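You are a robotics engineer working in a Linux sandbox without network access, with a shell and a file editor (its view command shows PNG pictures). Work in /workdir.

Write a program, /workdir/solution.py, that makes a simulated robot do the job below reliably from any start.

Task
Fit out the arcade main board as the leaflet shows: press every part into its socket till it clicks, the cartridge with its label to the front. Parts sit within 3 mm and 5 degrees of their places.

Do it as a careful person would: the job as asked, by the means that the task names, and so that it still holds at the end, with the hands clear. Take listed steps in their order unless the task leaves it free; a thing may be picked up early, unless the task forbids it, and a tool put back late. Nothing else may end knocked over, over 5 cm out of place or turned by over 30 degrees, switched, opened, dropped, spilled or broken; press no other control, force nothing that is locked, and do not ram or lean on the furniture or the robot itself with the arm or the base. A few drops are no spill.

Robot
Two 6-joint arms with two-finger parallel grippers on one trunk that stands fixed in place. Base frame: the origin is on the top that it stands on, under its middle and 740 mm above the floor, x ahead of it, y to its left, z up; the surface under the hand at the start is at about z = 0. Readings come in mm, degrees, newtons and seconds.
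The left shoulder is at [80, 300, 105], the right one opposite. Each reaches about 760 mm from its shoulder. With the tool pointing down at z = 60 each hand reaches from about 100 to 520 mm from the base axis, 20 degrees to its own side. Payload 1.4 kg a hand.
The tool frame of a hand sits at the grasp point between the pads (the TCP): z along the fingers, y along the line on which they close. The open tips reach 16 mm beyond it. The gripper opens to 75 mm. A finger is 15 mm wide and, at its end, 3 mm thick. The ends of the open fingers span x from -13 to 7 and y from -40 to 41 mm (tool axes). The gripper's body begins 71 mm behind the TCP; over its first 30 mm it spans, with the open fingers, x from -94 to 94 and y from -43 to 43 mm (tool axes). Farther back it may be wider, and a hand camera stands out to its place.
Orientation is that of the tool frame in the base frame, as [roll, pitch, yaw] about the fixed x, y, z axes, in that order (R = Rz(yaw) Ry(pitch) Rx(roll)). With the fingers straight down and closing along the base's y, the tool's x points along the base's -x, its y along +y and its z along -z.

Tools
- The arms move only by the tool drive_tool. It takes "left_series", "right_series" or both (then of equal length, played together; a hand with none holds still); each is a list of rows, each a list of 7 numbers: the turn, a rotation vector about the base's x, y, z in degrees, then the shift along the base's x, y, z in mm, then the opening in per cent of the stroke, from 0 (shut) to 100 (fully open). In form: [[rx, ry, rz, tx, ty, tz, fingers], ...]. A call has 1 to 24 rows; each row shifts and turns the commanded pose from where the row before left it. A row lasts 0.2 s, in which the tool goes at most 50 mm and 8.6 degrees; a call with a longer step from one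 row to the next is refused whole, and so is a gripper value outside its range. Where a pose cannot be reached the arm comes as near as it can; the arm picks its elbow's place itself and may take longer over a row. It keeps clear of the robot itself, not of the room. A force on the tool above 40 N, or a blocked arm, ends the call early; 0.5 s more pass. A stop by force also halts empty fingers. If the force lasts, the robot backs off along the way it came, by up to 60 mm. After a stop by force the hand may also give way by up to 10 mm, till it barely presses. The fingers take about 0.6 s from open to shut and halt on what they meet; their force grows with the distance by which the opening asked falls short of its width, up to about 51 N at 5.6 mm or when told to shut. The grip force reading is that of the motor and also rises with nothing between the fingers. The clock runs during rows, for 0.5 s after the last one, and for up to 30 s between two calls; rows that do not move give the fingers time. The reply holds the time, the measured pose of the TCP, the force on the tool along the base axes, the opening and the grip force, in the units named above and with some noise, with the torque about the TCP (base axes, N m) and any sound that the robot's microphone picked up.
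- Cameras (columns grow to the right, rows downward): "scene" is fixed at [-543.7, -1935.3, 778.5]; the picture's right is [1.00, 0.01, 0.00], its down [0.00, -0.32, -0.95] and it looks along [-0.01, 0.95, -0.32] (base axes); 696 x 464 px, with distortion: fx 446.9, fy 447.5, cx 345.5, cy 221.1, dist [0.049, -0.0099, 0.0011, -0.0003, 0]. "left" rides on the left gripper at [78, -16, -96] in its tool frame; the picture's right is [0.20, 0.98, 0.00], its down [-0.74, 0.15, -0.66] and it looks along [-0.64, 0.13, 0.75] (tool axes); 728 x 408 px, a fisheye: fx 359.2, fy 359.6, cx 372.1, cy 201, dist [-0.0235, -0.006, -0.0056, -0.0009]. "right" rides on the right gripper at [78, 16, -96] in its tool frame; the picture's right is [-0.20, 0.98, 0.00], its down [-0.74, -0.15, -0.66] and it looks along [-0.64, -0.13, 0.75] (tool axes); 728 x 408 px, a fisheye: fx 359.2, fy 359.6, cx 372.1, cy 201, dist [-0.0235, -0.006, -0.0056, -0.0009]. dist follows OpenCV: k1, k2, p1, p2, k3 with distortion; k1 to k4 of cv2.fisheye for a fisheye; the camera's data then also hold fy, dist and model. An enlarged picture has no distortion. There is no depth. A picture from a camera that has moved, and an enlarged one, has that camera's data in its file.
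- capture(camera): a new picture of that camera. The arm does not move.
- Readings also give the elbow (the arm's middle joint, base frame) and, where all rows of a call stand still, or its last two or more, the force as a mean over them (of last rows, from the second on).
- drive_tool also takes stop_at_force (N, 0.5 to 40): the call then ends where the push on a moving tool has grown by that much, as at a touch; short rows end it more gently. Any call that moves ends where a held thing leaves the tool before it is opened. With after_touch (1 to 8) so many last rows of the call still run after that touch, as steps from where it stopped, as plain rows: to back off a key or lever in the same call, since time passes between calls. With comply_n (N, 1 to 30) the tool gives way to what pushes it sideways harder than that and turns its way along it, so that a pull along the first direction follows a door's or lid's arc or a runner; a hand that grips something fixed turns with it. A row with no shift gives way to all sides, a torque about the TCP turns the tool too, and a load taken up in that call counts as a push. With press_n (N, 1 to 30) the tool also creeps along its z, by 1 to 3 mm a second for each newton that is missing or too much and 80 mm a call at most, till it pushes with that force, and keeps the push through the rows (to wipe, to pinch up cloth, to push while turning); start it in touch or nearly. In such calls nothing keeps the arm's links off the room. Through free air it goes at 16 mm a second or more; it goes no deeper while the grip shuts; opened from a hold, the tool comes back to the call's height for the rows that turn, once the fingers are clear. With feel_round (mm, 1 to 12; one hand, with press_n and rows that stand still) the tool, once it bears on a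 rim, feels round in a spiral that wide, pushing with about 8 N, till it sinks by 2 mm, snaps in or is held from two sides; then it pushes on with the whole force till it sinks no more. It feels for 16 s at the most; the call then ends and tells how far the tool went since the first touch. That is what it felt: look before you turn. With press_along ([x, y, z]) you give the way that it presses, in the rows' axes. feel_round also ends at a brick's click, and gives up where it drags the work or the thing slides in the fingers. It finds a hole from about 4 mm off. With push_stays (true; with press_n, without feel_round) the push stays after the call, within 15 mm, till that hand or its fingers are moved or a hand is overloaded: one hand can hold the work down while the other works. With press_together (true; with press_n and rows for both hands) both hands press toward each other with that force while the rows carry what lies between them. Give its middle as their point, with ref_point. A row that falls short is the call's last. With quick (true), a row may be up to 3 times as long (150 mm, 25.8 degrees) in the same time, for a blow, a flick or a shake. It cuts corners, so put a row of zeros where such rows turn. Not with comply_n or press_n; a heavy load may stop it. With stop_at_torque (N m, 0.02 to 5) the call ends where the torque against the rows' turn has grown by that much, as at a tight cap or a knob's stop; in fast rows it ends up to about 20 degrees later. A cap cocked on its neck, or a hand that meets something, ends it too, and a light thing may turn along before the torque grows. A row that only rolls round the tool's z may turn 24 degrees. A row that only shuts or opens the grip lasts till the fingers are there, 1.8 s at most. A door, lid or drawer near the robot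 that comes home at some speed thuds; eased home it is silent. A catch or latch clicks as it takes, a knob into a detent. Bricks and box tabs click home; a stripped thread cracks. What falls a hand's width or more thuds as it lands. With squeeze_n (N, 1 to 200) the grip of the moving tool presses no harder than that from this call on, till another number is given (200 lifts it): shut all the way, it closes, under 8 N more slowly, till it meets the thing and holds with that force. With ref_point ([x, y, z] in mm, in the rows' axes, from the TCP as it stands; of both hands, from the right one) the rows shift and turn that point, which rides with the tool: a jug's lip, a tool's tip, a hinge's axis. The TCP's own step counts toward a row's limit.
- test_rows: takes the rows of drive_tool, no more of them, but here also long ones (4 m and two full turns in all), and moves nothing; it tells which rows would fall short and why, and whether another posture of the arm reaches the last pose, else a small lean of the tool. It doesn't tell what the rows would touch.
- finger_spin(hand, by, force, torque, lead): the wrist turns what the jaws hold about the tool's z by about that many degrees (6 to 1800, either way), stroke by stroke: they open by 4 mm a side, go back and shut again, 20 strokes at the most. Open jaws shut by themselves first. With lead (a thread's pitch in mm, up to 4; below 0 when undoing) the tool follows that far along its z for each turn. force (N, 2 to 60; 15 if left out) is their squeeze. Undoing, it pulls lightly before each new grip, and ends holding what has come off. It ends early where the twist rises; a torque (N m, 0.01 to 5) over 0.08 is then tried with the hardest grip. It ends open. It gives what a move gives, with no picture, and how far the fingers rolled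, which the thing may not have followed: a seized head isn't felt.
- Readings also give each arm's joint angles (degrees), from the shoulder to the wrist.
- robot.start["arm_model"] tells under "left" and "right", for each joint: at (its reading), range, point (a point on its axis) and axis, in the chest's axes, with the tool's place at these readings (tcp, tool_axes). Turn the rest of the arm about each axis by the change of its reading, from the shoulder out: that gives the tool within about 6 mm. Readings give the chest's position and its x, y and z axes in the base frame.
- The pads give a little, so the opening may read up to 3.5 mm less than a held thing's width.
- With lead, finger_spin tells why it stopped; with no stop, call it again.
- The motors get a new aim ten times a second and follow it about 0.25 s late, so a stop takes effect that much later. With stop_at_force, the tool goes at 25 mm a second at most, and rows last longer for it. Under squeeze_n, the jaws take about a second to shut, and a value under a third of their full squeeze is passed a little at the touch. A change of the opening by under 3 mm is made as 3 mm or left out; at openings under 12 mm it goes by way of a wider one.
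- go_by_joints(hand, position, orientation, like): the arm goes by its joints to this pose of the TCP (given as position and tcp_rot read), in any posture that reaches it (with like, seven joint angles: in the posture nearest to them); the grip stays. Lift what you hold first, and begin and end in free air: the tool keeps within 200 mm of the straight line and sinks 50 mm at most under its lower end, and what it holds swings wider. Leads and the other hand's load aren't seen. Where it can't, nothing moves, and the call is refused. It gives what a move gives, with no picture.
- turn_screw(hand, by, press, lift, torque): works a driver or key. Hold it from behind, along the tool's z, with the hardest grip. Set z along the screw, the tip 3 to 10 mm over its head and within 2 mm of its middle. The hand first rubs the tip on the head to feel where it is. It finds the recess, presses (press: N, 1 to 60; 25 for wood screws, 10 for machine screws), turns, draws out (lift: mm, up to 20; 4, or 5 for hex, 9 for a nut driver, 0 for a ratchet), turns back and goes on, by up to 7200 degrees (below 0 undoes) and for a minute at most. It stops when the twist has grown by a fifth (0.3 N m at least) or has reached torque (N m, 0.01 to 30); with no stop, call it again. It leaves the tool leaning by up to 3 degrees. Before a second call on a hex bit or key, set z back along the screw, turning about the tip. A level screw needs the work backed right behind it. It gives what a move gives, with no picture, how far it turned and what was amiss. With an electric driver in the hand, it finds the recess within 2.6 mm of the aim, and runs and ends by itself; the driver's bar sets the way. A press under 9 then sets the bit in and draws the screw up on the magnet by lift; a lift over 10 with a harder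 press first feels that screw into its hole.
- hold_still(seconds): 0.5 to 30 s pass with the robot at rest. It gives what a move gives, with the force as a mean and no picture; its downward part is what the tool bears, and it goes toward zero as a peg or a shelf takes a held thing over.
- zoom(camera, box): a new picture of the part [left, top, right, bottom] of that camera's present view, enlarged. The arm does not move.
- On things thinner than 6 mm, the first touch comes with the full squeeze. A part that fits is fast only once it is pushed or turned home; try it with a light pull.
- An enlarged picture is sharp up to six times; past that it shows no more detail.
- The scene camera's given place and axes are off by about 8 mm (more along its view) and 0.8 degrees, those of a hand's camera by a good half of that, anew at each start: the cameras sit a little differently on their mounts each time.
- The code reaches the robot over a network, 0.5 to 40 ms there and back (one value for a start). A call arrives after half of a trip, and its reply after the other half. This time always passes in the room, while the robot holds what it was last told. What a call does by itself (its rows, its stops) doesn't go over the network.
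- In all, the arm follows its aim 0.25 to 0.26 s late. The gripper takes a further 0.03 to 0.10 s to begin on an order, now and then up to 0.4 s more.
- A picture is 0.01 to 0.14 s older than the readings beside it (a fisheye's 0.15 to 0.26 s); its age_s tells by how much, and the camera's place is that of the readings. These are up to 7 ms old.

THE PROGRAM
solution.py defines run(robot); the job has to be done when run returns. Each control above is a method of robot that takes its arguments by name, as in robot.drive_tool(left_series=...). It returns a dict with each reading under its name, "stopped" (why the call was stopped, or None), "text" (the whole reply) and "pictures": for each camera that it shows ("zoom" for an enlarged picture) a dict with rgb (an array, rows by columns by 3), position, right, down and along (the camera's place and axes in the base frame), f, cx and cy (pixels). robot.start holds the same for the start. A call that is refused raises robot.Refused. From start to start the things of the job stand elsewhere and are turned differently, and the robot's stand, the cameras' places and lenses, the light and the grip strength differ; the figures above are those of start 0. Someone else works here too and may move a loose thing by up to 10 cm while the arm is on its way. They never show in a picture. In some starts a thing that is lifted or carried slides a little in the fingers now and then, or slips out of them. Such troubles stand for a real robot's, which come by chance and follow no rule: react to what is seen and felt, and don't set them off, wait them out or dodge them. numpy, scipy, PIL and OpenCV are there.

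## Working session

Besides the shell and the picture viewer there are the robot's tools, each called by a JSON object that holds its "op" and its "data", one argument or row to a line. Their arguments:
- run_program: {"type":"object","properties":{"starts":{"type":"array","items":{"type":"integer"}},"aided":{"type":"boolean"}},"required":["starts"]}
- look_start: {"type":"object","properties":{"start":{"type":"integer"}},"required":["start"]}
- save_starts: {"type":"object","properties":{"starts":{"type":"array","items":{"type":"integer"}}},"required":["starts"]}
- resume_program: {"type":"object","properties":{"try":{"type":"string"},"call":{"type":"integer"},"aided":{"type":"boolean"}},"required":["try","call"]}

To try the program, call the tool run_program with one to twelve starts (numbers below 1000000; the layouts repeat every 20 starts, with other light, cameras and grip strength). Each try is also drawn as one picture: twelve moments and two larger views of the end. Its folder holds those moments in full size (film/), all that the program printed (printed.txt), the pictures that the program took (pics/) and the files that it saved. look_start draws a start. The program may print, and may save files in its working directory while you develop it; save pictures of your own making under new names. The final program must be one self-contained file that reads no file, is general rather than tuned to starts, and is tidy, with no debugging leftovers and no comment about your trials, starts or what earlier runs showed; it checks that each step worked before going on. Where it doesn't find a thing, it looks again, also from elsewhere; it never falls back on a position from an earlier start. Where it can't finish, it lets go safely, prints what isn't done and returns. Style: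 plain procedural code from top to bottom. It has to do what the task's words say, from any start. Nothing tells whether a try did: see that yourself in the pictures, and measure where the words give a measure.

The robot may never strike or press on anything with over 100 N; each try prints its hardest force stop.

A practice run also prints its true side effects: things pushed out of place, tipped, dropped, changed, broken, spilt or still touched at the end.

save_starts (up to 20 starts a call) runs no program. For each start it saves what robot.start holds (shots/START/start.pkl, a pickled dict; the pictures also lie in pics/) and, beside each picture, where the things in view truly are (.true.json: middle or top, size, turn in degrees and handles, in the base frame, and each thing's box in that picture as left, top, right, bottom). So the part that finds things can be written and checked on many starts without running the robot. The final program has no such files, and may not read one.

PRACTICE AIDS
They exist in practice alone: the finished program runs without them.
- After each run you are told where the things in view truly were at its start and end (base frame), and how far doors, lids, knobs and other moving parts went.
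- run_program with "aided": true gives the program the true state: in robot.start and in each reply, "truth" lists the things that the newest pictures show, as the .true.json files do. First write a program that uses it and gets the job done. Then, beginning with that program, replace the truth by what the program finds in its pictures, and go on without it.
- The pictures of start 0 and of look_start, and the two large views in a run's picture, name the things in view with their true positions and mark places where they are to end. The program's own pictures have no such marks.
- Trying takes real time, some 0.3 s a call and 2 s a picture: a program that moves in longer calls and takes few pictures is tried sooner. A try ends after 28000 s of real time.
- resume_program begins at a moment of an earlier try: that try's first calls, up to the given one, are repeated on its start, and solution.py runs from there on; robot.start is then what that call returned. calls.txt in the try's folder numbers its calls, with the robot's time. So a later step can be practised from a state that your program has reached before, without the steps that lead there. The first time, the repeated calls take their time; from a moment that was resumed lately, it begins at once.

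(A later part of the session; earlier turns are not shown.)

```bash
cd /workdir/src; cat p4_parts.py p5_look.py
```

```text
# ---------------------------------------------------------------------------------------------
# Convex solids, each a list of planes (outward normal and offset)

def box(pose, half, low, top):
    normals = np.vstack([pose[:3, :3].T, -pose[:3, :3].T])
    return np.c_[normals, -normals @ pose[:3, 3] - (half[0], half[1], top, half[0], half[1], -low)]


def part_solid(kind, pose):
    model = KINDS[kind]
    return box(pose, np.maximum(model["half"], 2), 0, model["top"])


def part_corners(kind):
    x, y = KINDS[kind]["half"]
    return np.array(list(itertools.product((-x, x), (-y, y), (0, KINDS[kind]["top"]))), float)


def seat(name):
    """The pose of the seated part in the board's frame."""
    return shift(*SOCKETS[name][1:4])


def board_solids(filled):
    """The board, its sockets and the parts in the filled ones, in the board's frame."""
    solids = [box(np.eye(4), BOARD_HALF, -PCB_TOP, 0)]
    for name, (kind, x, y, floor, mouth) in SOCKETS.items():
        outside = (7, 7) if kind == "knob" else np.add(KINDS[kind]["foot"], 2.9)
        solids.append(box(shift(x, y, 0), outside, 0, floor if kind == "knob" else mouth))
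        if name in filled:
            solids.append(part_solid(kind, seat(name)))
    return solids + [box(shift(x, y, 0), (4, 4), 0, 9) for x, y in ((-27, 38), (64, 30), (68, -35))]


def carried(pose, solids):
    return [planes @ inverse(pose) for planes in solids]


def hand_points(width):
    """Points all over the fingers and under the gripper's body, in the tool's frame."""
    points = []
    for z in (16, 13, 10, 6, 2, -2, -7, -12, -18, -24, -31, -39, -47, -55):
        back, thick = (np.interp(-z, -FINGER[:, 0], FINGER[:, i]) for i in (1, 2))
        ys = width / 2 + np.linspace(0, thick, int(thick / 4) + 2)
        points += [(x, side * y, z) for x in (back, 5.7) for y in ys for side in (1, -1)]
        points += [(x, side * y, z) for x in np.arange(back, 5.7, 3.0 if z > -10 else 6.0)
                   for y in ys[[0, -1]] for side in (1, -1)]
    points += [(x, y, -71) for x in np.linspace(-94, 94, 25) for y in np.linspace(-43, 43, 9)]
    return np.array(points + [(110, y, -96) for y in (-40, 0, 40)], float)


def clearance(points, solids):
    """About how far the nearest of the points is from the solids."""
    return min(((points @ planes[:, :3].T + planes[:, 3]).max(1).min() for planes in solids), default=99.0)


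def finger_solids(pose, width):
    solids = []
    for side in (1, -1):
        for lower, upper in ((0, 3), (2, 5)):
            corners = [(x, side * (width / 2 + y), z) for z, back, thick in FINGER[lower:upper]
                       for x in (back, 5.7) for y in (0, thick)]
            solids.append(np.unique(ConvexHull(place(pose, corners)).equations.round(5), axis=0))
    return solids


def hidden(eye, points, solids, margin):
    """Tells for each point whether one of the solids stands between it and the eye."""
    behind = np.zeros(len(points), bool)
    for planes in solids:
        rate = (points - eye) @ planes[:, :3].T
        meets = -(planes[:, :3] @ eye + planes[:, 3] - margin) / np.where(rate == 0, 1e-9, rate)
        enters, leaves = np.where(rate < 0, meets, 0).max(1), np.where(rate < 0, 1, meets).min(1)
        behind |= enters < np.minimum(leaves, 1)
    return behind


# ---------------------------------------------------------------------------------------------
# Matching the outline of a part to pictures

def colour_mask(picture, hue):
    """How much each pixel, from 0 to 1, looks like a part of this hue."""
    maps = picture.setdefault("maps", {})
    if hue in maps:
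        return maps[hue]
    if "hsv" not in maps:
        rgb = cv2.GaussianBlur(picture["rgb"].astype(np.float32), (0, 0), 0.9)
        few = rgb[::7, ::7].reshape(-1, 3) + 1
        grey = few[(few.max(1) < 1.45 * few.min(1)) & (few.min(1) > 45)]
        cast = np.median(grey / grey.mean(1, keepdims=True), 0) if len(grey) > 300 else 1
        maps["hsv"] = cv2.cvtColor((rgb / cast).astype(np.float32), cv2.COLOR_RGB2HSV)
    tone, saturation, value = np.moveaxis(maps["hsv"], 2, 0)
    plain = np.clip((0.33 - saturation) / 0.1, 0, 1)
    scale = picture["f"] / np.clip(picture["camera"][2, 3] - 15, 110, 260)
    if hue == "striped":
        disc = cv2.getStructuringElement(cv2.MORPH_ELLIPSE, (int(3.5 * scale) | 1,) * 2)
        lines = cv2.morphologyEx(np.log(value + 15), cv2.MORPH_TOPHAT, disc) * plain
        disc = cv2.getStructuringElement(cv2.MORPH_ELLIPSE, (int(7.5 * scale) | 1,) * 2)
        mask = np.clip((cv2.morphologyEx(lines, cv2.MORPH_CLOSE, disc) - 0.1) / 0.15, 0, 1)
    elif hue in ("white", "dark"):
        small = cv2.resize(np.clip(value, 0, 255).astype(np.uint8), None, fx=0.125, fy=0.125)
        ground = cv2.resize(cv2.medianBlur(small, int(7 * scale) | 1), value.shape[::-1])
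        ratio = (value + 5) / (ground + 5.0)
        mask = plain * np.clip((ratio - 1.08) / 0.2 if hue == "white" else (0.97 - ratio) / 0.15, 0, 1)
    else:
        inside = (hue[1] - hue[0]) / 2 - np.abs(wrap(tone - np.mean(hue)))
        mask = (np.clip(inside / 4 + 0.5, 0, 1) * np.clip((saturation - 0.24) / 0.14, 0, 1)
                * np.clip((value * saturation - 8) / 10, 0, 1))
    maps[hue] = mask.astype(np.float32)
    return maps[hue]


def edge_maps(picture, hue, blur):
    """At a blur in pixels: the edges by direction, and the colour mask with its slopes."""
    maps = picture.setdefault("maps", {})
    blur = 1.4 ** max(round(np.log(blur) / np.log(1.4)), 0)
    gain = 2.5 * blur / 8
    if blur not in maps:
        light = cv2.GaussianBlur(np.sqrt(picture["rgb"].astype(np.float32) + 10), (0, 0), blur)
        du, dv = cv2.Sobel(light, -1, 1, 0) * gain, cv2.Sobel(light, -1, 0, 1) * gain
        tensor = np.dstack([(du * du).sum(2), (du * dv).sum(2), (dv * dv).sum(2)])
        near = cv2.dilate(np.sqrt(tensor[..., 0] + tensor[..., 2]), np.ones((int(3 * blur) | 1,) * 2))
        maps[blur] = tensor / (cv2.GaussianBlur(near, (0, 0), blur)[..., None] + 0.7) ** 2
    if (hue, blur) not in maps:
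        mask = cv2.GaussianBlur(colour_mask(picture, hue), (0, 0), blur)
        maps[hue, blur] = np.dstack([cv2.Sobel(mask, -1, 1, 0) * gain, cv2.Sobel(mask, -1, 0, 1) * gain, mask])
    return maps[blur], maps[hue, blur]


def body_edges(kind, spacing):
    """Points along a part's edges, the edges' directions and the normals of their two faces."""
    model, up = KINDS[kind], np.array([0, 0, 1.0])
    x, y = np.array(model["half"]) - model["edge"]
    low, top = model["low"] + model["edge"], model["top"] - model["edge"]
    ring = np.array([(x, y, 0), (-x, y, 0), (-x, -y, 0), (x, -y, 0)], float)
    if kind == "knob":
        ring = np.array([turn(2, angle)[:3, 0] * x for angle in range(0, 360, 15)])
    if kind == "heat sink":
        low = top - 0.3
    sides = np.cross(np.roll(ring, -1, 0) - ring, up)
    sides /= np.linalg.norm(sides, axis=1, keepdims=True)
    lines = []
    for a, b, side, before in zip(ring, np.roll(ring, -1, 0), sides, np.roll(sides, 1, 0)):
        lines += [(a + top * up, b + top * up, side, up), (a + low * up, b + low * up, side, -up),
                  (a + low * up, a + top * up, side, before)]
    if kind == "heat sink":
        lines += [(np.array([at, -y, top]), np.array([at, y, top]), up, up)
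                  for fin in np.linspace(-19.4, 19.4, 9) for at in (fin - 0.6, fin + 0.6)]
    rows = []
    for a, b, first, second in lines:
        length = np.linalg.norm(b - a)
        count = round(length / spacing / (4 if first is second else 1) + 0.35)
        rows += [(a + (b - a) * (i + 0.5) / count, (b - a) / length, first, second) for i in range(count)]
    return np.moveaxis(np.array(rows), 1, 0)


def outline(picture, kind, pose, lowest=0.0, solids=(), spacing=2.0):
    """The edge points of a part that a picture shows, with their outward normals in the picture.

    rim marks those where the part's colour ends; share tells how much of all is in sight.
    """
    edges, maps = state.setdefault("edges", {}), picture.setdefault("maps", {})
    if (kind, spacing) not in edges:
        edges[kind, spacing] = body_edges(kind, spacing)
    if "fingers" not in maps:
        maps["fingers"] = finger_solids(picture["tool"], picture["width"])
    points, along, first, second = edges[kind, spacing]
    view, eye = inverse(picture["camera"]) @ pose, picture["camera"][:3, 3]
    rays = inverse(view)[:3, 3] - points
    faces = np.array([(rays * first).sum(1) > 0, (rays * second).sum(1) > 0])
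    rim, bend = faces.sum(0) == 1, (first * second).sum(1)
    out = np.cross(along, rays)
    out *= (np.where((out * (first + second)).sum(1) > 0, 1, -1) / np.linalg.norm(out, axis=1))[:, None]
    points = points + KINDS[kind]["edge"] * np.where(rim[:, None], out, (first + second) / 2 ** 0.5)
    facing = (rim | faces.all(0) & ((bend < 0.5) | (bend == 1))) & (points[:, 2] >= lowest - 0.01)
    if kind == "knob":
        brow = faces.all(0) & (second[:, 2] > 0)
        out[brow] *= np.sign(out[brow, 2:])
        rim = brow | rim & (faces[0] | (second[:, 2] == 0))
    points, along, out, rim = points[facing], along[facing], out[facing], rim[facing]
    spots = pixels(picture, place(view, points))
    run = pixels(picture, place(view, points + 0.1 * along)) - spots
    lengths = np.linalg.norm(run, axis=1) + 1e-9
    normals = run[:, ::-1] * (1, -1) / lengths[:, None]
    normals *= np.sign(((pixels(picture, place(view, points + 0.1 * out)) - spots) * normals).sum(1))[:, None]
    shown = (spots > 4).all(1) & (spots < np.array(picture["rgb"].shape[1::-1]) - 5).all(1)
    shown &= ~hidden(eye, place(pose, points), [*maps["fingers"], *solids], 0.7)
    return dict(points=points[shown], normals=normals[shown], rim=rim[shown],
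                lengths=lengths[shown], share=lengths[shown].sum() / lengths.sum())


def likeness(picture, kind, drawn, poses, blur):
    """How well, up to 1, an outline matches the picture at each of these poses; blur is in mm."""
    points, normals, rim, lengths = (drawn[key] for key in ("points", "normals", "rim", "lengths"))
    if rim.sum() < 3:
        return np.zeros(len(poses))
    views = inverse(picture["camera"]) @ poses
    seen = points @ views[:, :3, :3].transpose(0, 2, 1) + views[:, None, :3, 3]
    hue = KINDS[kind]["hue"]
    edges, colour = edge_maps(picture, hue, blur * picture["f"] / max(seen[..., 2].mean(), 50))
    spots = pixels(picture, seen)
    u, v = normals.T
    sharp = np.sqrt((sample(edges, spots) * np.c_[u * u, 2 * u * v, v * v]).sum(2).clip(0))
    colour = sample(colour, spots)
    step = -(colour[:, rim, :2] * normals[rim]).sum(2) @ lengths[rim] / lengths[rim].sum()
    share = 0.5 if blur > 0.4 else 0.3
    weights = np.where(rim, 1.0, 0.6) * lengths
    return (1 - share) * sharp @ weights / weights.sum() + share * step


def motions(steps):
    """Many small poses at once, as nudge() gives one."""
    poses = np.tile(np.eye(4), (len(steps), 1, 1))
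    poses[:, :3, :3] = Rotation.from_rotvec(steps[:, :3], degrees=True).as_matrix()
    poses[:, :3, 3] = steps[:, 3:]
    return poses


def fit_part(pictures, kind, pose, frame, spread, blurs, stiff=0.004, lowest=0.0, solids=()):
    """Improves a part's pose; gives it with its likeness.

    The pose may turn and shift along the axes of the frame by about the six spreads.
    """
    random, spread = np.random.default_rng(0), np.asarray(spread, float)
    mean, scatter, inner = np.zeros(6), np.eye(6), inverse(frame) @ pose
    for blur in blurs:
        best = frame @ nudge(mean * spread) @ inner
        drawn = [outline(picture, kind, best, lowest, solids, 1.0 if blur < 0.5 else 2.0) for picture in pictures]
        shares = np.array([each["share"] for each in drawn]) + 1e-6
        for _ in range(4):
            tries = np.vstack([mean, mean + random.standard_normal((250, 6)) @ np.linalg.cholesky(scatter).T])
            poses = frame @ motions(tries * spread) @ inner
            match = shares @ [likeness(picture, kind, each, poses, blur)
                              for picture, each in zip(pictures, drawn)] / shares.sum()
            elite = tries[np.argsort(stiff * (tries ** 2).sum(1) - match)[:20]]
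            mean = elite.mean(0)
            scatter = 0.2 * scatter + 1.1 * np.cov(elite.T) + 1e-6 * np.eye(6)
        scatter = 1.5 * scatter + np.diag(np.minimum(0.3 * blur / (spread + 1e-9), 0.3) ** 2)
    return frame @ nudge(mean * spread) @ inner, match.max()


def about_middle(kind, pose):
    """The level frame at the middle of a part's body."""
    model = KINDS[kind]
    return level(*place(pose, (0, 0, (model["low"] + model["top"]) / 2)), heading(pose))


def search_parts(pictures, kind, tiles, floor, rests=(np.eye(4),)):
    """Poses at which a part of this kind may stand on these tiles, the likeliest first."""
    model, found = KINDS[kind], []
    offsets = np.array(list(itertools.product(np.arange(-7, 8, 2.0), repeat=2)))
    slides = motions(np.c_[np.zeros((len(offsets), 3)), offsets, np.zeros(len(offsets))])
    lowest = 6 if "card" in kind and len(rests) == 1 else 0
    for rest in rests:
        poses = [level(x, y, floor, 0) @ rest for x, y in tiles]
        tops = np.array([place(pose, (0, 0, model["top"] - 4)) for pose in poses])
        shade = [sample(cv2.dilate(edge_maps(picture, model["hue"], 4)[1][..., 2], np.ones((15, 15))),
                        pixels(picture, place(inverse(picture["camera"]), tops))[None])[0] for picture in pictures]
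        upright = rest[2, 2] > 0.9
        yaws = [0] if kind == "knob" and abs(rest[2, 2]) > 0.9 else range(
            0, 180 if upright else 360, 6 if model["half"][0] > 15 else 12)
        for tile in np.nonzero(np.sort(shade, 0)[-2:].mean(0) > (0.3 if kind != "knob" else 0.1))[0]:
            best = 0, None
            for yaw in yaws:
                pose = level(*tiles[tile], floor, yaw) @ rest
                drawn = [outline(picture, kind, pose, lowest, spacing=4.0) for picture in pictures]
                shares = np.array([each["share"] for each in drawn])
                match = shares @ [likeness(picture, kind, each, slides @ pose, 1.3)
                                  for picture, each in zip(pictures, drawn)] / (0.3 + shares.sum())
                if match.max() > best[0]:
                    best = match.max(), slides[match.argmax()] @ pose
            if best[0] > 0.2:
                found.append(best)
    fits = []
    for _, pose in sorted(found, key=lambda each: -each[0]):
        if len(fits) < 5 and all(np.linalg.norm((pose - other)[:3, 3]) > 9 for other, _ in fits):
            fits.append(fit_part(pictures, kind, pose, about_middle(kind, pose), (1, 1, 4, 1, 1, 1),
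                                 (1.0, 0.6), lowest=lowest))
    return sorted(fits, key=lambda each: -each[1])


def tray_tiles(tray):
    return [place(tray, (x, y, 0))[:2] for x in np.linspace(-75, 75, 11) for y in np.linspace(-90, 90, 13)]


# ---------------------------------------------------------------------------------------------
# Looking round

def view_pose(hand, target, height, roll=0.0, side=0.0, ahead=-0.3):
    """A reachable pose from which the camera looks at a point from a tool height, or None."""
    for lean in range(0, 41, 5):
        pose = facing(hand, *target[:2], height, roll, lean, side)
        for _ in range(3):
            camera = pose @ lens_mount(hand)
            ray = camera[:3, :3] @ (0, ahead, 1)
            hit = camera[:3, 3] + ray * (target[2] - camera[2, 3]) / ray[2]
            pose = facing(hand, *(pose[:2, 3] + target[:2] - hit[:2]), height, roll, lean, side)
        if reach(hand, pose) > 4 and clearance(place(pose, hand_points(STROKE)), [TRUNK]) > 15:
            return pose
    return None


def use(hand):
    """Gets the other hand out of the way."""
    if state["busy"] not in (None, hand):
        park(state["busy"])
    state["busy"] = hand


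def find_board(hand):
    """Looks for the board from afar, then for its vias; tells whether it was found."""
    use(hand)
    for x, y, z in ((250, 220, 155), (300, 110, 140), (330, 300, 140), (220, 40, 130)):
        fly(hand, eased(hand, facing(hand, x, y * SIDE[hand], z, 0, 3)), None if state["held"][hand] else STROKE)
        middle = blue_patch(wide_picture(hand))
        pose = None if middle is None else view_pose(hand, middle, 130)
        if pose is not None:
            fly(hand, pose)
            picture = zoom(hand, 0, -0.25, 0.55)
            board = see_board(picture)
            if board is not None:
                note_view(picture, board)
                if not state["calibrated"][hand]:
                    fit_arms()
                return True
    return False


def calibrate(hand, views):
    """Looks at the board from several sides and learns the arm's errors from it."""
    use(hand)
    pictures = []
    for height, roll, side, dx, dy in views:
        aim = state["board"][:3, 3] + (dx, dy * SIDE[hand], 0)
        pose = view_pose(hand, aim, height, roll * SIDE[hand], side)
        if pose is not None and fly(hand, pose, STROKE):
            pictures.append(zoom(hand, 0, -0.25, 0.55))
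            board = see_board(pictures[-1])
            if board is not None:
                note_view(pictures[-1], board)
            elif not find_board(hand):
                return
    fit_arms()
    if hand not in state["tips"] and len(pictures) > 2:
        tips = find_fingertips(hand, pictures)
        if tips is not None:
            state["tips"][hand] = tips
            fit_arms()
    state["calibrated"][hand] = True
    print(hand, "vias", [p["vias"] for p in pictures], "tips", hand in state["tips"], "rms", fit_arms()[42:].std().round(2))  #D


def find_tray(hand):
    use(hand)
    pictures = []
    for x, y in ((250, 290), (330, 220), (300, 380), (240, 160), (210, 400), (380, 300)):
        fly(hand, eased(hand, facing(hand, x, y * SIDE[hand], 160)), STROKE)
        pictures.append(zoom(hand, 0, -0.4, 0.8))
        tray = see_tray(hand, pictures) if len(pictures) > 1 else None
        if tray is not None:
            state["trays"][hand] = tray
            return True
    return False


def front_first(pictures, kind, pose):
    """The pose, turned half round if the part's front mark is on its other side."""
    model, darkness, weights = KINDS[kind], np.zeros(2), np.zeros(2)
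    ways = [pose, pose @ turn(2, 180)]
    for picture, way in itertools.product(pictures, (0, 1)):
        eye = picture["camera"][:3, 3]
        points = place(ways[way], [(x, -model["half"][1], z) for x, z in model["mark"]])
        slant = (points.mean(0) - eye) @ ways[way][:3, 1] / np.linalg.norm(points.mean(0) - eye)
        spots = pixels(picture, place(inverse(picture["camera"]), points))
        shown = ~hidden(eye, points, finger_solids(picture["tool"], picture["width"]), 1.0)
        shown &= (spots > 0).all(1) & (spots < len(picture["rgb"])).all(1)
        if slant > 0.1 and shown.any():
            dark = 1 - sample(colour_mask(picture, model["hue"]), spots[None, shown]).mean()
            darkness[way] += slant * shown.mean() * (dark - 0.3)
            weights[way] += slant * shown.mean()
    print("   front", kind, (darkness / (weights + 1e-9)).round(2), weights.round(2))  #D
    return ways[int(darkness[1] > darkness[0])]


def survey(hand):
    """Finds the parts in a hand's tray and lists them in state["parts"]."""
    use(hand)
    tray, pictures = state["trays"][hand], []
    for roll in (0, 75, -75):
        pose = view_pose(hand, tray[:3, 3] + (0, 0, 15), 130, roll, 0, -0.45)
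        if pose is not None and fly(hand, pose, STROKE):
            pictures.append(zoom(hand, 0, -0.4, 0.62))
            keep(pictures[-1], "tray")  #D
    found = []
    for kind in TRAY_KINDS[hand]:
        wanted = sum(socket[0] == kind and name not in state["filled"] for name, socket in SOCKETS.items())
        fits = search_parts(pictures, kind, tray_tiles(tray), TRAY_FLOOR) if wanted else []
        for pose, match in fits[:wanted]:
            if match > ENOUGH.get(kind, 0.48):
                if "mark" in KINDS[kind]:
                    pose = front_first(pictures, kind, pose)
                elif pose[:3, 0] @ tray[:3, 0] < 0:
                    pose = pose @ turn(2, 180)
                found.append(dict(kind=kind, pose=pose, hand=hand))
        print("  found", kind, [(f[0][:3, 3].round().tolist(), round(heading(f[0])), round(f[1], 2)) for f in fits[:wanted]])  #D
    skews = np.array([wrap(2 * (heading(part["pose"]) - heading(tray))) / 2 for part in found])
    nested = (np.abs(skews) < 4.5) & [part["kind"] != "knob" for part in found]
    for part, skew, in_nest in zip(found, skews, nested):
        if part["pose"][2, 2] > 0.996:
            print("   ", part["kind"], "z %.1f skew %.1f" % (part["pose"][2, 3], skew))  #D
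            part["pose"] = levelled(part["pose"], TRAY_FLOOR) @ turn(2, np.median(skews[nested]) - skew if in_nest else 0)
    state["parts"] = [part for part in state["parts"] if part["hand"] != hand] + found


ENOUGH = {"knob": 0.34, "dongle": 0.4}
TRUNK = box(np.eye(4), (50, 50), 0, 600)
FIRST_VIEWS = ((125, 70, 8, -30, 30), (95, 30, -10, 40, 40), (95, -30, 0, -50, 0),
               (120, -80, 8, 0, -30), (95, -60, -8, 20, 40), (100, 0, 8, -20, -40))
LATER_VIEWS = ((110, 80, 0, 20, -40), (105, 0, 0, -30, 50), (110, -80, 0, 30, 30))
```

```bash
cd /workdir/src; cat p6_plan.py p7_work.py dev_tail.py ed.py; cat ../dev/data.py ../dev/k.py
```

```text
# ---------------------------------------------------------------------------------------------
# Choosing grasps

def thickness(kind, quarter):
    return max(2 * KINDS[kind]["half"][1 - quarter % 2], 4)


def grasp(kind, quarter, lean):
    """The tool's pose in the part's frame: turned by quarters, leaned about the pads."""
    pads = shift(0, 0, KINDS[kind]["tips"] + 6) @ turn(2, 90 * quarter) @ turn(1, lean)
    return pads @ shift(0, 0, TIP - 6) @ DOWN


def reach_cost(hand, pose):
    """What speaks against working at this pose: ends of the joints, the trunk near by."""
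    spare = min(reach(hand, pose), reach(hand, shift(0, 0, 22) @ pose) + 1)
    near = min(np.hypot(*place(pose, point)[:2]) for point in ((-94, 0, -71), (0, 0, 0), (110, 0, -96)))
    return 1000.0 if spare < 3 or near < 75 else 0.3 * max(14 - spare, 0) ** 2 + 0.5 * max(105 - near, 0)


def room_cost(gap):
    return 1000.0 if gap < 0.7 else 3 * max(4 - gap, 0) ** 2


def socket_grasps(name, hand, filled):
    """The grasps that leave room at a socket, as (cost, quarter, lean)."""
    kind, solids, options = SOCKETS[name][0], board_solids(filled), []
    vias = np.c_[VIAS, np.zeros(len(VIAS))]
    for quarter, lean in itertools.product((0, 2) if "card" in kind else range(4), (0, -10, 10, -20, 20, -30, 30)):
        pose, width = seat(name) @ grasp(kind, quarter, lean), thickness(kind, quarter)
        cost = room_cost(clearance(place(pose, hand_points(max(width + 7, 13))), solids))
        if cost < 1000:
            pose = shift(0, 0, SOCKETS[name][4]) @ pose
            camera = pose @ lens_mount(hand)
            seen = place(inverse(camera), vias)
            shown = (np.abs(seen[:, :2] / seen[:, 2:] - (0, -0.1)) < 0.7).all(1) & (seen[:, 2] < 210)
            shown &= ~hidden(camera[:3, 3], vias, finger_solids(pose, width) + solids[1:], -0.1)
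            cost += 0.8 * abs(lean) + 2 * max(11 - shown.sum(), 0)
            cost += 0 if quarter % 2 == 0 or kind in ("knob", "heat sink") else 10 if width < 30 else 30
            options.append((cost, quarter, lean))
    return options


def pick_options(part):
    """The grasps that leave room where a part stands: {(quarter, lean): (cost, pose, opening)}.

    The pose is the part's, turned about where it looks the same all round.
    """
    kind, hand, options = part["kind"], part["hand"], {}
    solids = [part_solid(other["kind"], other["pose"]) for other in state["parts"] if other is not part]
    solids += carried(state["board"], board_solids(state["filled"]))
    solids.append(box(levelled(part["pose"], 0), (99, 99), -9, part["pose"][2, 3] + 1))
    turns = range(0, 360, 30) if kind == "knob" else (0,) if "mark" in KINDS[kind] else (0, 180)
    for quarter, lean, angle in itertools.product(range(4), (0, -10, 10, -20, 20, -30, 30), turns):
        pose = part["pose"] @ turn(2, angle)
        at = pose @ grasp(kind, quarter, lean)
        cost = reach_cost(hand, at) + (0 if angle == 0 or kind == "knob" else 25)
        for room in (11, 7):
            opening = min(max(thickness(kind, quarter) + room, 13), STROKE)
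            if cost + (11 - room) < options.get((quarter, lean), [1000])[0]:
                total = cost + 11 - room + room_cost(clearance(place(at, hand_points(opening)), solids))
                if total < options.get((quarter, lean), [1000])[0]:
                    options[quarter, lean] = total, pose, opening
    return options


def best_plan(name, board, filled):
    """The cheapest way to bring a fitting part to a socket with the board at this pose."""
    kind, best = SOCKETS[name][0], dict(cost=1000.0)
    for part in state["parts"]:
        if part["kind"] != kind:
            continue
        hand, key = part["hand"], (name, part["hand"], tuple(filled))
        if key not in state["grasps"]:
            state["grasps"][key] = sorted(socket_grasps(name, hand, filled))
        if "options" not in part:
            part["options"] = pick_options(part)
        for cost, quarter, lean in state["grasps"][key]:
            more, pose, opening = part["options"].get((quarter, lean), (1000, None, 0))
            if cost + more < best["cost"]:
                grip = grasp(kind, quarter, lean)
                cost += more + reach_cost(hand, board @ seat(name) @ grip)
                if cost < best["cost"]:
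                    best = dict(cost=cost, part=part, pose=pose, grip=grip, opening=opening,
                                width=thickness(kind, quarter), quarter=quarter, lean=lean)
    return best


# ---------------------------------------------------------------------------------------------
# Sliding the board to where the arms reach its sockets

def board_room(board):
    """How far the board at this pose stays from the trays, the loose parts and the robot."""
    rim = [(x, y, -10) for x in np.linspace(-128, 128, 17) for y in np.linspace(-88, 88, 12)]
    solids = [box(tray, TRAY_HALF, 0, 20) for tray in state["trays"].values()]
    solids += [TRUNK] + [box(shift(60, 300 * side, 0), (40, 102), 0, 20) for side in SIDE.values()]
    solids += [box(levelled(part["pose"], 0), (15, 15), 0, 20) for part in state["parts"]]
    return clearance(place(board, rim), solids)


def free_way(board, goal):
    """Tells whether the board can slide straight to a goal without coming nearer to things."""
    room = board_room(board)
    return all(board_room(moved(board, share * difference(goal, board))) > min(12, room - 1 + 6 * share)
               for share in (1.0, 0.75, 0.5, 0.25))


def better_place(names):
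    """A pose of the board that suits these sockets, above all the first, better; or None."""
    board = state["board"]

    def cost(pose):
        plans = [best_plan(name, pose, state["filled"] + names[:i])["cost"] for i, name in enumerate(names)]
        same = [(SOCKETS[name][0] in TRAY_KINDS["left"]) == (SOCKETS[names[0]][0] in TRAY_KINDS["left"])
                for name in names]
        return plans[0] + sum(min(each, 150 if near else 60) for each, near in zip(plans[1:], same[1:]))

    best = cost(board) - 40, None
    for x, y in itertools.product(range(210, 331, 20), range(-140, 141, 20)):
        goal = level(x, y, PCB_TOP, heading(board))
        if free_way(board, goal):
            total = cost(goal) + 0.05 * np.linalg.norm((goal - board)[:2, 3])
            if total < best[0]:
                best = total, goal
    return best[1]


def board_grip(goal):
    """The hand and the pose, in the board's frame, to slide the board by the CPU's frame."""
    board, best = state["board"], (1000.0, None, None)
    way = (goal - board)[:3, 3] / np.linalg.norm((goal - board)[:3, 3])
    solids = board_solids(state["filled"])[2:]
    for hand, quarter, lean in itertools.product(SIDE, range(4), range(-30, 31, 10)):
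        height = 0.6 + 5.6 * abs(np.sin(np.radians(lean)))
        grip = shift(*SOCKETS["CPU"][1:3], height) @ turn(2, 90 * quarter) @ turn(1, lean) @ shift(0, 0, TIP) @ DOWN
        poses = [board @ grip, moved(board, difference(goal, board) / 2) @ grip, goal @ grip]
        cost = abs(lean) + 15 * abs(way @ poses[0][:3, 1]) + max(reach_cost(hand, pose) for pose in poses)
        if cost < best[0]:
            spare = min(joints(hand, strained(hand, reading_for(hand, pose), pose[:3, 3], 13 * way))[1]
                        for pose in poses)
            cost += 0.5 * max(4 - spare, 0) ** 2 + room_cost(clearance(place(grip, hand_points(54)), solids))
            if cost < best[0]:
                best = cost, hand, grip
    print("   board grip", round(best[0]), best[1])  #D
    return best[1:]


def look_at_board(hand):
    """Finds the board's pose anew from where the hand is; gives it as seen, or None."""
    picture = zoom(hand, 0, -0.15, 0.7)
    board = see_board(picture)
    keep(picture, "board", board=board)  #D
    if board is not None:
        state["board"] = levelled(board, PCB_TOP)
    return board


def slide_board(goal):
    """Takes the board by the CPU's frame and slides it; tells whether it got there."""
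    hand, grip = board_grip(goal)
    if hand is None:
        return False
    use(hand)
    start = state["board"]
    fly(hand, eased(hand, shift(0, 0, 32) @ start @ grip), 54)
    for height in (8, 8, 0):
        board = look_at_board(hand)
        if board is None or np.linalg.norm((board - start)[:2, 3]) > 15:
            return False
        (settle if height else glide)(hand, shift(0, 0, height) @ board @ grip)
    down, held = np.array([0, 0, -2.0]), command_for(hand, board @ grip)
    drive(hand, [strained(hand, held, held[:3, 3], down)], 5)
    set_opening(hand, 0)
    start, pull, twist, share = tool(hand), np.zeros(3), 0.0, 0.0
    way = np.r_[(goal @ grip - start)[:2, 3], 0]
    length = np.linalg.norm(way)
    for _ in range(int(length / 12) + 9):
        lag = np.r_[(start - tool(hand))[:2, 3], 0] + share * way
        if abs(grip_width(hand) - 45) > 4 or share == 1 and lag @ way < 4 * length:
            break
        pull = pull + 0.15 * lag if share else 6 * way / length
        pull *= min(1, 20 / np.linalg.norm(pull))
        twist = float(np.clip(twist + 0.03 * difference(start, tool(hand))[2], -0.3, 0.3))
        share = min(share + (14 if np.linalg.norm(lag) < 12 else 4) / length, 1)
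        command = command_for(hand, shift(*share * way) @ start)
        if not drive(hand, [strained(hand, command, place(command, (0, 0, TIP)), pull + down, twist)], 7):
            break
    print("    slide %.2f" % share, lag.round(1), pull.round(1), round(twist, 2), difference(start, tool(hand)).round(1), grip_width(hand))  #D
    glide(hand, moved(tool(hand), np.r_[difference(start, tool(hand))[:2], 0, 0, 0, 0]), 10)
    set_opening(hand, 54)
    state["board"] = shift(*(tool(hand) - start)[:2, 3], 0) @ state["board"]
    state["spell"] += 1
    glide(hand, eased(hand, shift(0, 0, 45) @ tool(hand)))
    return look_at_board(hand) is not None and np.linalg.norm((state["board"] - goal)[:2, 3]) < 15


# ---------------------------------------------------------------------------------------------
# Picking a part up

def close_look(hand, kind, pose, margin):
    corners = place(pose, part_corners(kind))
    return zoom_on(hand, np.vstack([corners + margin * step for step in (*np.eye(3), *-np.eye(3))]))


def see_standing(hand, part, spread):
    """Measures a standing part anew from where the hand is; tells whether it is still there."""
    kind, pose = part["kind"], part["pose"]
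    picture = close_look(hand, kind, pose, 2 * spread + 3)
    others = [part_solid(other["kind"], other["pose"]) for other in state["parts"] if other is not part]
    pose, match = fit_part([picture], kind, pose, about_middle(kind, pose), (0.1, 0.1, 0.25, spread, spread, 0.1),
                           (1.2, 0.6, 0.3)[spread < 1.5:], lowest=6 * ("card" in kind), solids=others)
    keep(picture, "standing", kind=kind, pose=pose, match=match)  #D
    print("    standing %.2f" % match, difference(pose, part["pose"]).round(1), "z %.1f" % pose[2, 3])  #D
    part["pose"] = pose
    return match > 0.3


def holding(hand):
    return state["held"][hand] is not None and abs(grip_width(hand) - state["held"][hand]["width"]) < 2


def see_held(hand):
    """Measures how the part sits in the fingers; tells whether it is there."""
    if not holding(hand):
        return False
    part = state["held"][hand]
    kind, pads = part["kind"], tool(hand) @ shift(0, 0, TIP - 6)
    pose = tool(hand) @ part["in hand"]
    picture = close_look(hand, kind, pose, 5)
    still = fit_part([picture], kind, pose, pads, (0.15, 0.3, 0.15, 0.4, 0.15, 0.25), (0.4, 0.2))
    slipped = fit_part([picture], kind, pose, pads, (0.2, 4, 0.2, 1.2, 0.2, 2.5), (1.0, 0.6, 0.4, 0.2))
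    pose, match = slipped if slipped[1] > still[1] + 0.06 else still
    keep(picture, "held", kind=kind, pose=pose, match=match)  #D
    print("    held", *["%.2f %s" % (f[1], difference(inverse(pads) @ f[0], inverse(pads) @ tool(hand) @ part["in hand"]).round(1)) for f in (still, slipped)], "SLIP" * int(match != still[1]), grip_width(hand))  #D
    part["in hand"] = inverse(tool(hand)) @ pose
    return match > 0.25


def squared(kind, in_hand):
    """A part's pose in the tool's frame once the fingers have centred it and laid it flat."""
    axis = in_hand[:3, np.abs(in_hand[1, :3]).argmax()]
    spin = np.degrees(np.cross(axis * np.sign(axis[1]), (0, 1, 0))) * (1, 1, kind != "knob")
    middle = place(in_hand, (0, 0, KINDS[kind]["tips"] + 6))
    return shift(middle[0], 0, middle[2]) @ nudge(np.r_[spin, 0, 0, 0]) @ shift(*-middle) @ in_hand


def rise(hand, height):
    return glide(hand, eased(hand, shift(0, 0, height) @ tool(hand)), 8)


def pick(plan):
    """Takes a part up; tells whether the hand holds it."""
    part, grip = plan["part"], plan["grip"]
    hand, kind = part["hand"], part["kind"]
    use(hand)
    part["pose"] = plan["pose"]

    def target(height):
        pose = part["pose"]
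        middle = place(pose, (0, 0, KINDS[kind]["tips"] + 6))
        return eased(hand, level(*middle[:2], pose[2, 3] + height, heading(pose)) @ grip, 1.0)

    over = KINDS[kind]["top"] - KINDS[kind]["tips"] + 8
    if not (fly(hand, overhead(hand, target(over)), plan["opening"]) and see_standing(hand, part, 3.0)
            and settle(hand, target(over)) and see_standing(hand, part, 1.5)):
        return False
    for _ in range(4):
        if not (jiggle(hand, command_for(hand, target(0)), 4, stay=3) and see_standing(hand, part, 0.8)):
            return False
        miss = place(inverse(tool(hand)), target(0)[:3, 3])
        print("    miss", miss.round(1))  #D
        if np.all(np.abs(miss) < (2.2, 1.3, 2.0)):
            break
        state["slack"][hand] = state["slack"][hand] + 0.7 * (joints(hand, target(0))[0] - joints(hand, tool(hand))[0])
    part["in hand"] = squared(kind, inverse(tool(hand)) @ part["pose"])
    set_opening(hand, 0)
    if abs(grip_width(hand) - plan["width"] + 1) > 2.5:
        print("    bad width", grip_width(hand))  #D
        set_opening(hand, plan["opening"])
        return False
    state["parts"] = [other for other in state["parts"] if other is not part]
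    state["held"][hand], part["width"] = part, grip_width(hand)
    up = eased(hand, shift(0, 0, 18) @ tool(hand), 1.0)
    jiggle(hand, command_for(hand, up), 1.6, twist=0.8)
    print("    lifted", difference(tool(hand), up).round(1), state["reply"][hand + "_contact_force"])  #D
    return see_held(hand)


# ---------------------------------------------------------------------------------------------
# Pressing a part home

def tool_for(hand, pose):
    """The tool's pose that puts the held part at a pose."""
    return pose @ inverse(state["held"][hand]["in hand"])


def held_from(hand, pose):
    """Where the held part's foot is in the frame of a pose."""
    return (inverse(pose) @ tool(hand) @ state["held"][hand]["in hand"])[:3, 3]


def press(hand, pose, force, length=6.0):
    """Pushes the held part straight down with a force, as it stands at a pose."""
    command = command_for(hand, tool_for(hand, pose))
    foot = (command @ state["held"][hand]["in hand"])[:3, 3]
    return jiggle(hand, strained(hand, command, foot, (0, 0, -force)), length)


def hover(hand, name, spot):
    """Holds the part at a spot in the frame of its seat; gives that frame, or None."""
    place_of = state["board"] @ seat(name)
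    for _ in range(4):
        if not settle(hand, tool_for(hand, place_of @ shift(*spot))) or not holding(hand):
            return None
        board = look_at_board(hand)
        if board is None or np.linalg.norm((board @ seat(name) - place_of)[:3, 3]) > 8:
            return None
        place_of = board @ seat(name)
        miss = held_from(hand, place_of) - spot
        print("    hover", miss.round(1))  #D
        if np.abs(miss[:2]).max() < 0.6:
            break
    return place_of


def insert(name, hand):
    """Brings the held part over its socket and presses it home; tells whether it clicked."""
    part, depth = state["held"][hand], SOCKETS[name][4] - SOCKETS[name][3]
    for _ in range(3):
        before = state["board"]
        if not fly(hand, overhead(hand, tool_for(hand, before @ seat(name)))) or not holding(hand):
            return False
        if look_at_board(hand) is None and not find_board(hand):
            return False
        if np.linalg.norm((state["board"] - before)[:2, 3]) < 12:
            break
    home = tool_for(hand, state["board"] @ seat(name))
    if not see_held(hand) or reach(hand, home) < 0.5:
        return False
    if not settle(hand, eased(hand, shift(0, 0, depth + 17) @ home, 1.0)) or look_at_board(hand) is None:
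        return False
    for attempt, (along, across) in enumerate(SEARCH):
        if not see_held(hand):
            return False
        offset = inverse(state["held"][hand]["in hand"])[:2, :2] @ (along, across)
        place_of = hover(hand, name, (*offset, depth + 3.5))
        if place_of is None:
            return False
        state["clicked"] = False
        jiggle(hand, command_for(hand, tool_for(hand, place_of @ shift(*offset, depth - 1))), 1.2, stay=0)
        print("    down", held_from(hand, place_of).round(1), state["reply"][hand + "_contact_force"])  #D
        for force in (4, 6, 12, 18, 24, 28):
            height = np.clip(held_from(hand, place_of)[2], 0, depth)
            if not press(hand, place_of @ shift(*offset, height), force):
                return False
            proud = held_from(hand, place_of)[2] - depth
            print("    push", force, held_from(hand, place_of).round(1), "of", depth, state["reply"][hand + "_contact_force"])  #D
            if state["clicked"] or force == 6 and proud > -1.2 and attempt % 3 != 2:
                break
        press(hand, place_of @ shift(*held_from(hand, place_of)), 1, 12)
        look_at_board(hand); keep(close_look(hand, part["kind"], tool(hand) @ part["in hand"], 5), "seated" if state["clicked"] else "touch", kind=part["kind"], pose=tool(hand) @ part["in hand"], name=name)  #D
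        print("    rest", held_from(hand, KEPT[-2]["board"] @ seat(name)).round(1) if KEPT[-2]["board"] is not None else None, "attempt", attempt, "CLICK" * int(state["clicked"]))  #D
        if state["clicked"]:
            return True
        if proud > -0.5:
            ray = (part["in hand"] - lens_mount(hand))[:3, 3]
            part["in hand"] = shift(*ray * min(proud + 0.5, 2.5) / -(tool(hand)[2, :3] @ ray)) @ part["in hand"]
        jiggle(hand, command_for(hand, tool_for(hand, place_of @ shift(*offset, depth + 4))), 2.5, twist=0.8)
    return False


# Where the part is tried next, along and across the fingers, as long as it meets the socket's rim.
SEARCH = ((0, 0), (0, 0), (0, 0), (1.5, 0), (-1.5, 0), (0, 1.2), (0, -1.2), (3, 0), (-3, 0),
          (1.5, 1.5), (-1.5, -1.5), (1.5, -1.5), (-1.5, 1.5))


def let_go(hand):
    state["held"][hand] = None
    set_opening(hand, max(grip_width(hand) + 8, 13))
    jiggle(hand, command_for(hand, eased(hand, shift(0, 0, 32) @ tool(hand), 1.0)), 6, stay=0)


def put_back(hand):
    """Sets the held part down where it was taken from."""
    pose = state["held"][hand]["pose"]
    if holding(hand) and fly(hand, eased(hand, shift(0, 0, 14) @ tool_for(hand, pose), 1.0)):
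        jiggle(hand, command_for(hand, tool_for(hand, pose)), 1.5, twist=0.8)
        press(hand, pose @ shift(0, 0, max(held_from(hand, pose)[2], 0)), 2)
    let_go(hand)


def main(robot):
    state.update(robot=robot, reply=robot.start, board=None, views=[], spell=0, tips={}, mount={}, trays={},
                 parts=[], filled=[], grasps={}, busy=None, clicked=False)
    for key, value in dict(opening=STROKE, errors=ERROR_MEAN, calibrated=False, held=None, slack=np.zeros(6)).items():
        state[key] = dict.fromkeys(SIDE, value)
    state["command"] = {hand: reading(hand) for hand in SIDE}
    for hand in SIDE:
        state["mount"][hand] = inverse(reading(hand)) @ with_pose(hand, robot.start["pictures"][hand])["read"]
    park("right")
    for hand in SIDE:
        find_board(hand)
        calibrate(hand, FIRST_VIEWS)
    for hand in reversed(SIDE):
        find_tray(hand)
        survey(hand)
    for name in SOCKETS:
        left = [each for each in SOCKETS if each not in state["filled"]]
        left = left[left.index(name):]
        for attempt in range(2):
            for part in state["parts"]:
                part.pop("options", None)
            plan = best_plan(name, state["board"], state["filled"])
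            if name in ("CPU", "USB") and attempt == 0 or plan["cost"] >= 1000:
                goal = better_place(left)
                if goal is not None:
                    print("SLIDE", state["board"][:2, 3].round(), goal[:2, 3], slide_board(goal), state["board"][:2, 3].round(), round(heading(state["board"])))
                for part in state["parts"]:
                    part.pop("options", None)
                plan = best_plan(name, state["board"], state["filled"])
            print(name, {k: float(v) for k, v in plan.items() if k in ("cost", "quarter", "lean", "opening")}, "call", len(robot.log))
            if plan["cost"] >= 1000:
                break
            hand = plan["part"]["hand"]
            if pick(plan) and insert(name, hand):
                state["filled"].append(name)
                let_go(hand)
                keep(close_look(hand, plan["part"]["kind"], state["board"] @ seat(name), 25), "after", name=name)  #D
                break
            print("  FAILED", name)
            if state["held"][hand]:
                put_back(hand)
            find_tray(hand)
            survey(hand)
    park(state["busy"])
    print("filled", len(state["filled"]), "missing", [name for name in SOCKETS if name not in state["filled"]])


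import pickle, traceback
KEPT = []
def keep(picture, tag, **more):
    KEPT.append(dict({k: v for k, v in picture.items() if k not in ('rgb', 'maps')}, tag=tag, n=COUNT[0], **more))
COUNT = [0]
class Recorder:
    def __init__(s, robot): s.robot = robot; s.start = robot.start; s.log = []; s.Refused = robot.Refused
    def __getattr__(s, name):
        def call(**kw):
            r = getattr(s.robot, name)(**kw)
            slim = dict(r); slim['pictures'] = {c: {k: v for k, v in p.items() if k != 'rgb'} for c, p in r.get('pictures', {}).items()}
            COUNT[0] += len(slim['pictures'])
            s.log.append((name, kw, slim)); return r
        return call
def run(robot):
    np.set_printoptions(suppress=True, linewidth=200)
    rec = Recorder(robot)
    try: main(rec)
    finally:
        start = dict(robot.start); start['pictures'] = {c: {k: v for k, v in p.items() if k != 'rgb'} for c, p in start['pictures'].items()}
        pickle.dump(dict(start=start, log=rec.log, kept=KEPT, state={k: v for k, v in state.items() if k not in ('robot', 'reply')}), open('log.pkl', 'wb'))
def ed(f,*pairs):
    s=open('/workdir/src/'+f).read()
    for a,b in zip(pairs[::2],pairs[1::2]):
        assert s.count(a)==1,(s.count(a),a)
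        s=s.replace(a,b)
    open('/workdir/src/'+f,'w').write(s)
import pickle,sys,numpy as np,cv2,glob,json
sys.path.insert(0,'/workdir')
import solution as S
np.set_printoptions(suppress=True,linewidth=220,precision=2)
def kept(run):
    """kept pictures of a run with rgb; sets S.state"""
    L=pickle.load(open(f'/workdir/runs/{run}/log.pkl','rb'))
    S.state.update(L['state'])
    fs=[f for f in sorted(glob.glob(f'/workdir/runs/{run}/pics/*.png'),key=lambda f:int(f.split('/')[-1].split('_')[0])) if not f.split('/')[-1].startswith('000_')]
    out=[]
    for k in L['kept']:
        k=dict(k);k['file']=fs[k['n']-1];k['rgb']=cv2.imread(k['file'])[:,:,::-1].copy();out.append(k)
    return out,L
def truth(n):
    T={}
    for c in ('left','right','scene'):
        for t in json.load(open(f'/workdir/shots/{n%20}/pics/000_{c}.true.json'))['things']:
            T[(t['name'],tuple(t['centre']))]=t
    return list(T.values())
def save(f,rgb): cv2.imwrite('/workdir/v/'+f,np.ascontiguousarray(rgb[:,:,::-1]))
def grid(ims,cols):
    ims=list(ims)
    while len(ims)%cols: ims.append(ims[0]*0)
    return np.vstack([np.hstack(ims[i:i+cols]) for i in range(0,len(ims),cols)])
import os
def run(n): return os.path.basename(sorted(glob.glob(f'/workdir/runs/*_start{n}'))[-1])
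def survey(n):
    """tray views of a survey run with the truth moved into the frame of each hand's pictures"""
    K,L=kept(run(n))
    T=[t for t in truth(n)]
    return K,L,T
# k.py run cols width first last [tags] : kept pictures with overlays
from data import *
from c7 import draw
K,L=kept(sys.argv[1]);cols=int(sys.argv[2]);w=int(sys.argv[3])
sel=sys.argv[4].split(',')
if sel==['list']:
    print(' '.join('%d:%s%s'%(i,k['tag'][:2],k.get('kind','')[:3]) for i,k in enumerate(K)));sys.exit()
idx=[]
for s in sel:
    if '-' in s: a,b=map(int,s.split('-'));idx+=range(a,b+1)
    else: idx.append(int(s))
ims=[]
for i in idx:
    p=K[i];im=p['rgb'].copy()
    if 'kind' in p and os.environ.get('O','1')=='1': draw(im,p,p['kind'],p['pose'])
    im=cv2.resize(im[::-1,::-1],(w,w),interpolation=cv2.INTER_AREA)
    cv2.putText(im,'%d %s %s'%(i,p['tag'],'%.2f'%p['match'] if 'match' in p else ''),(4,14),0,.5,(255,255,0),1);ims.append(im)
save('a.png',grid(ims,cols))
```

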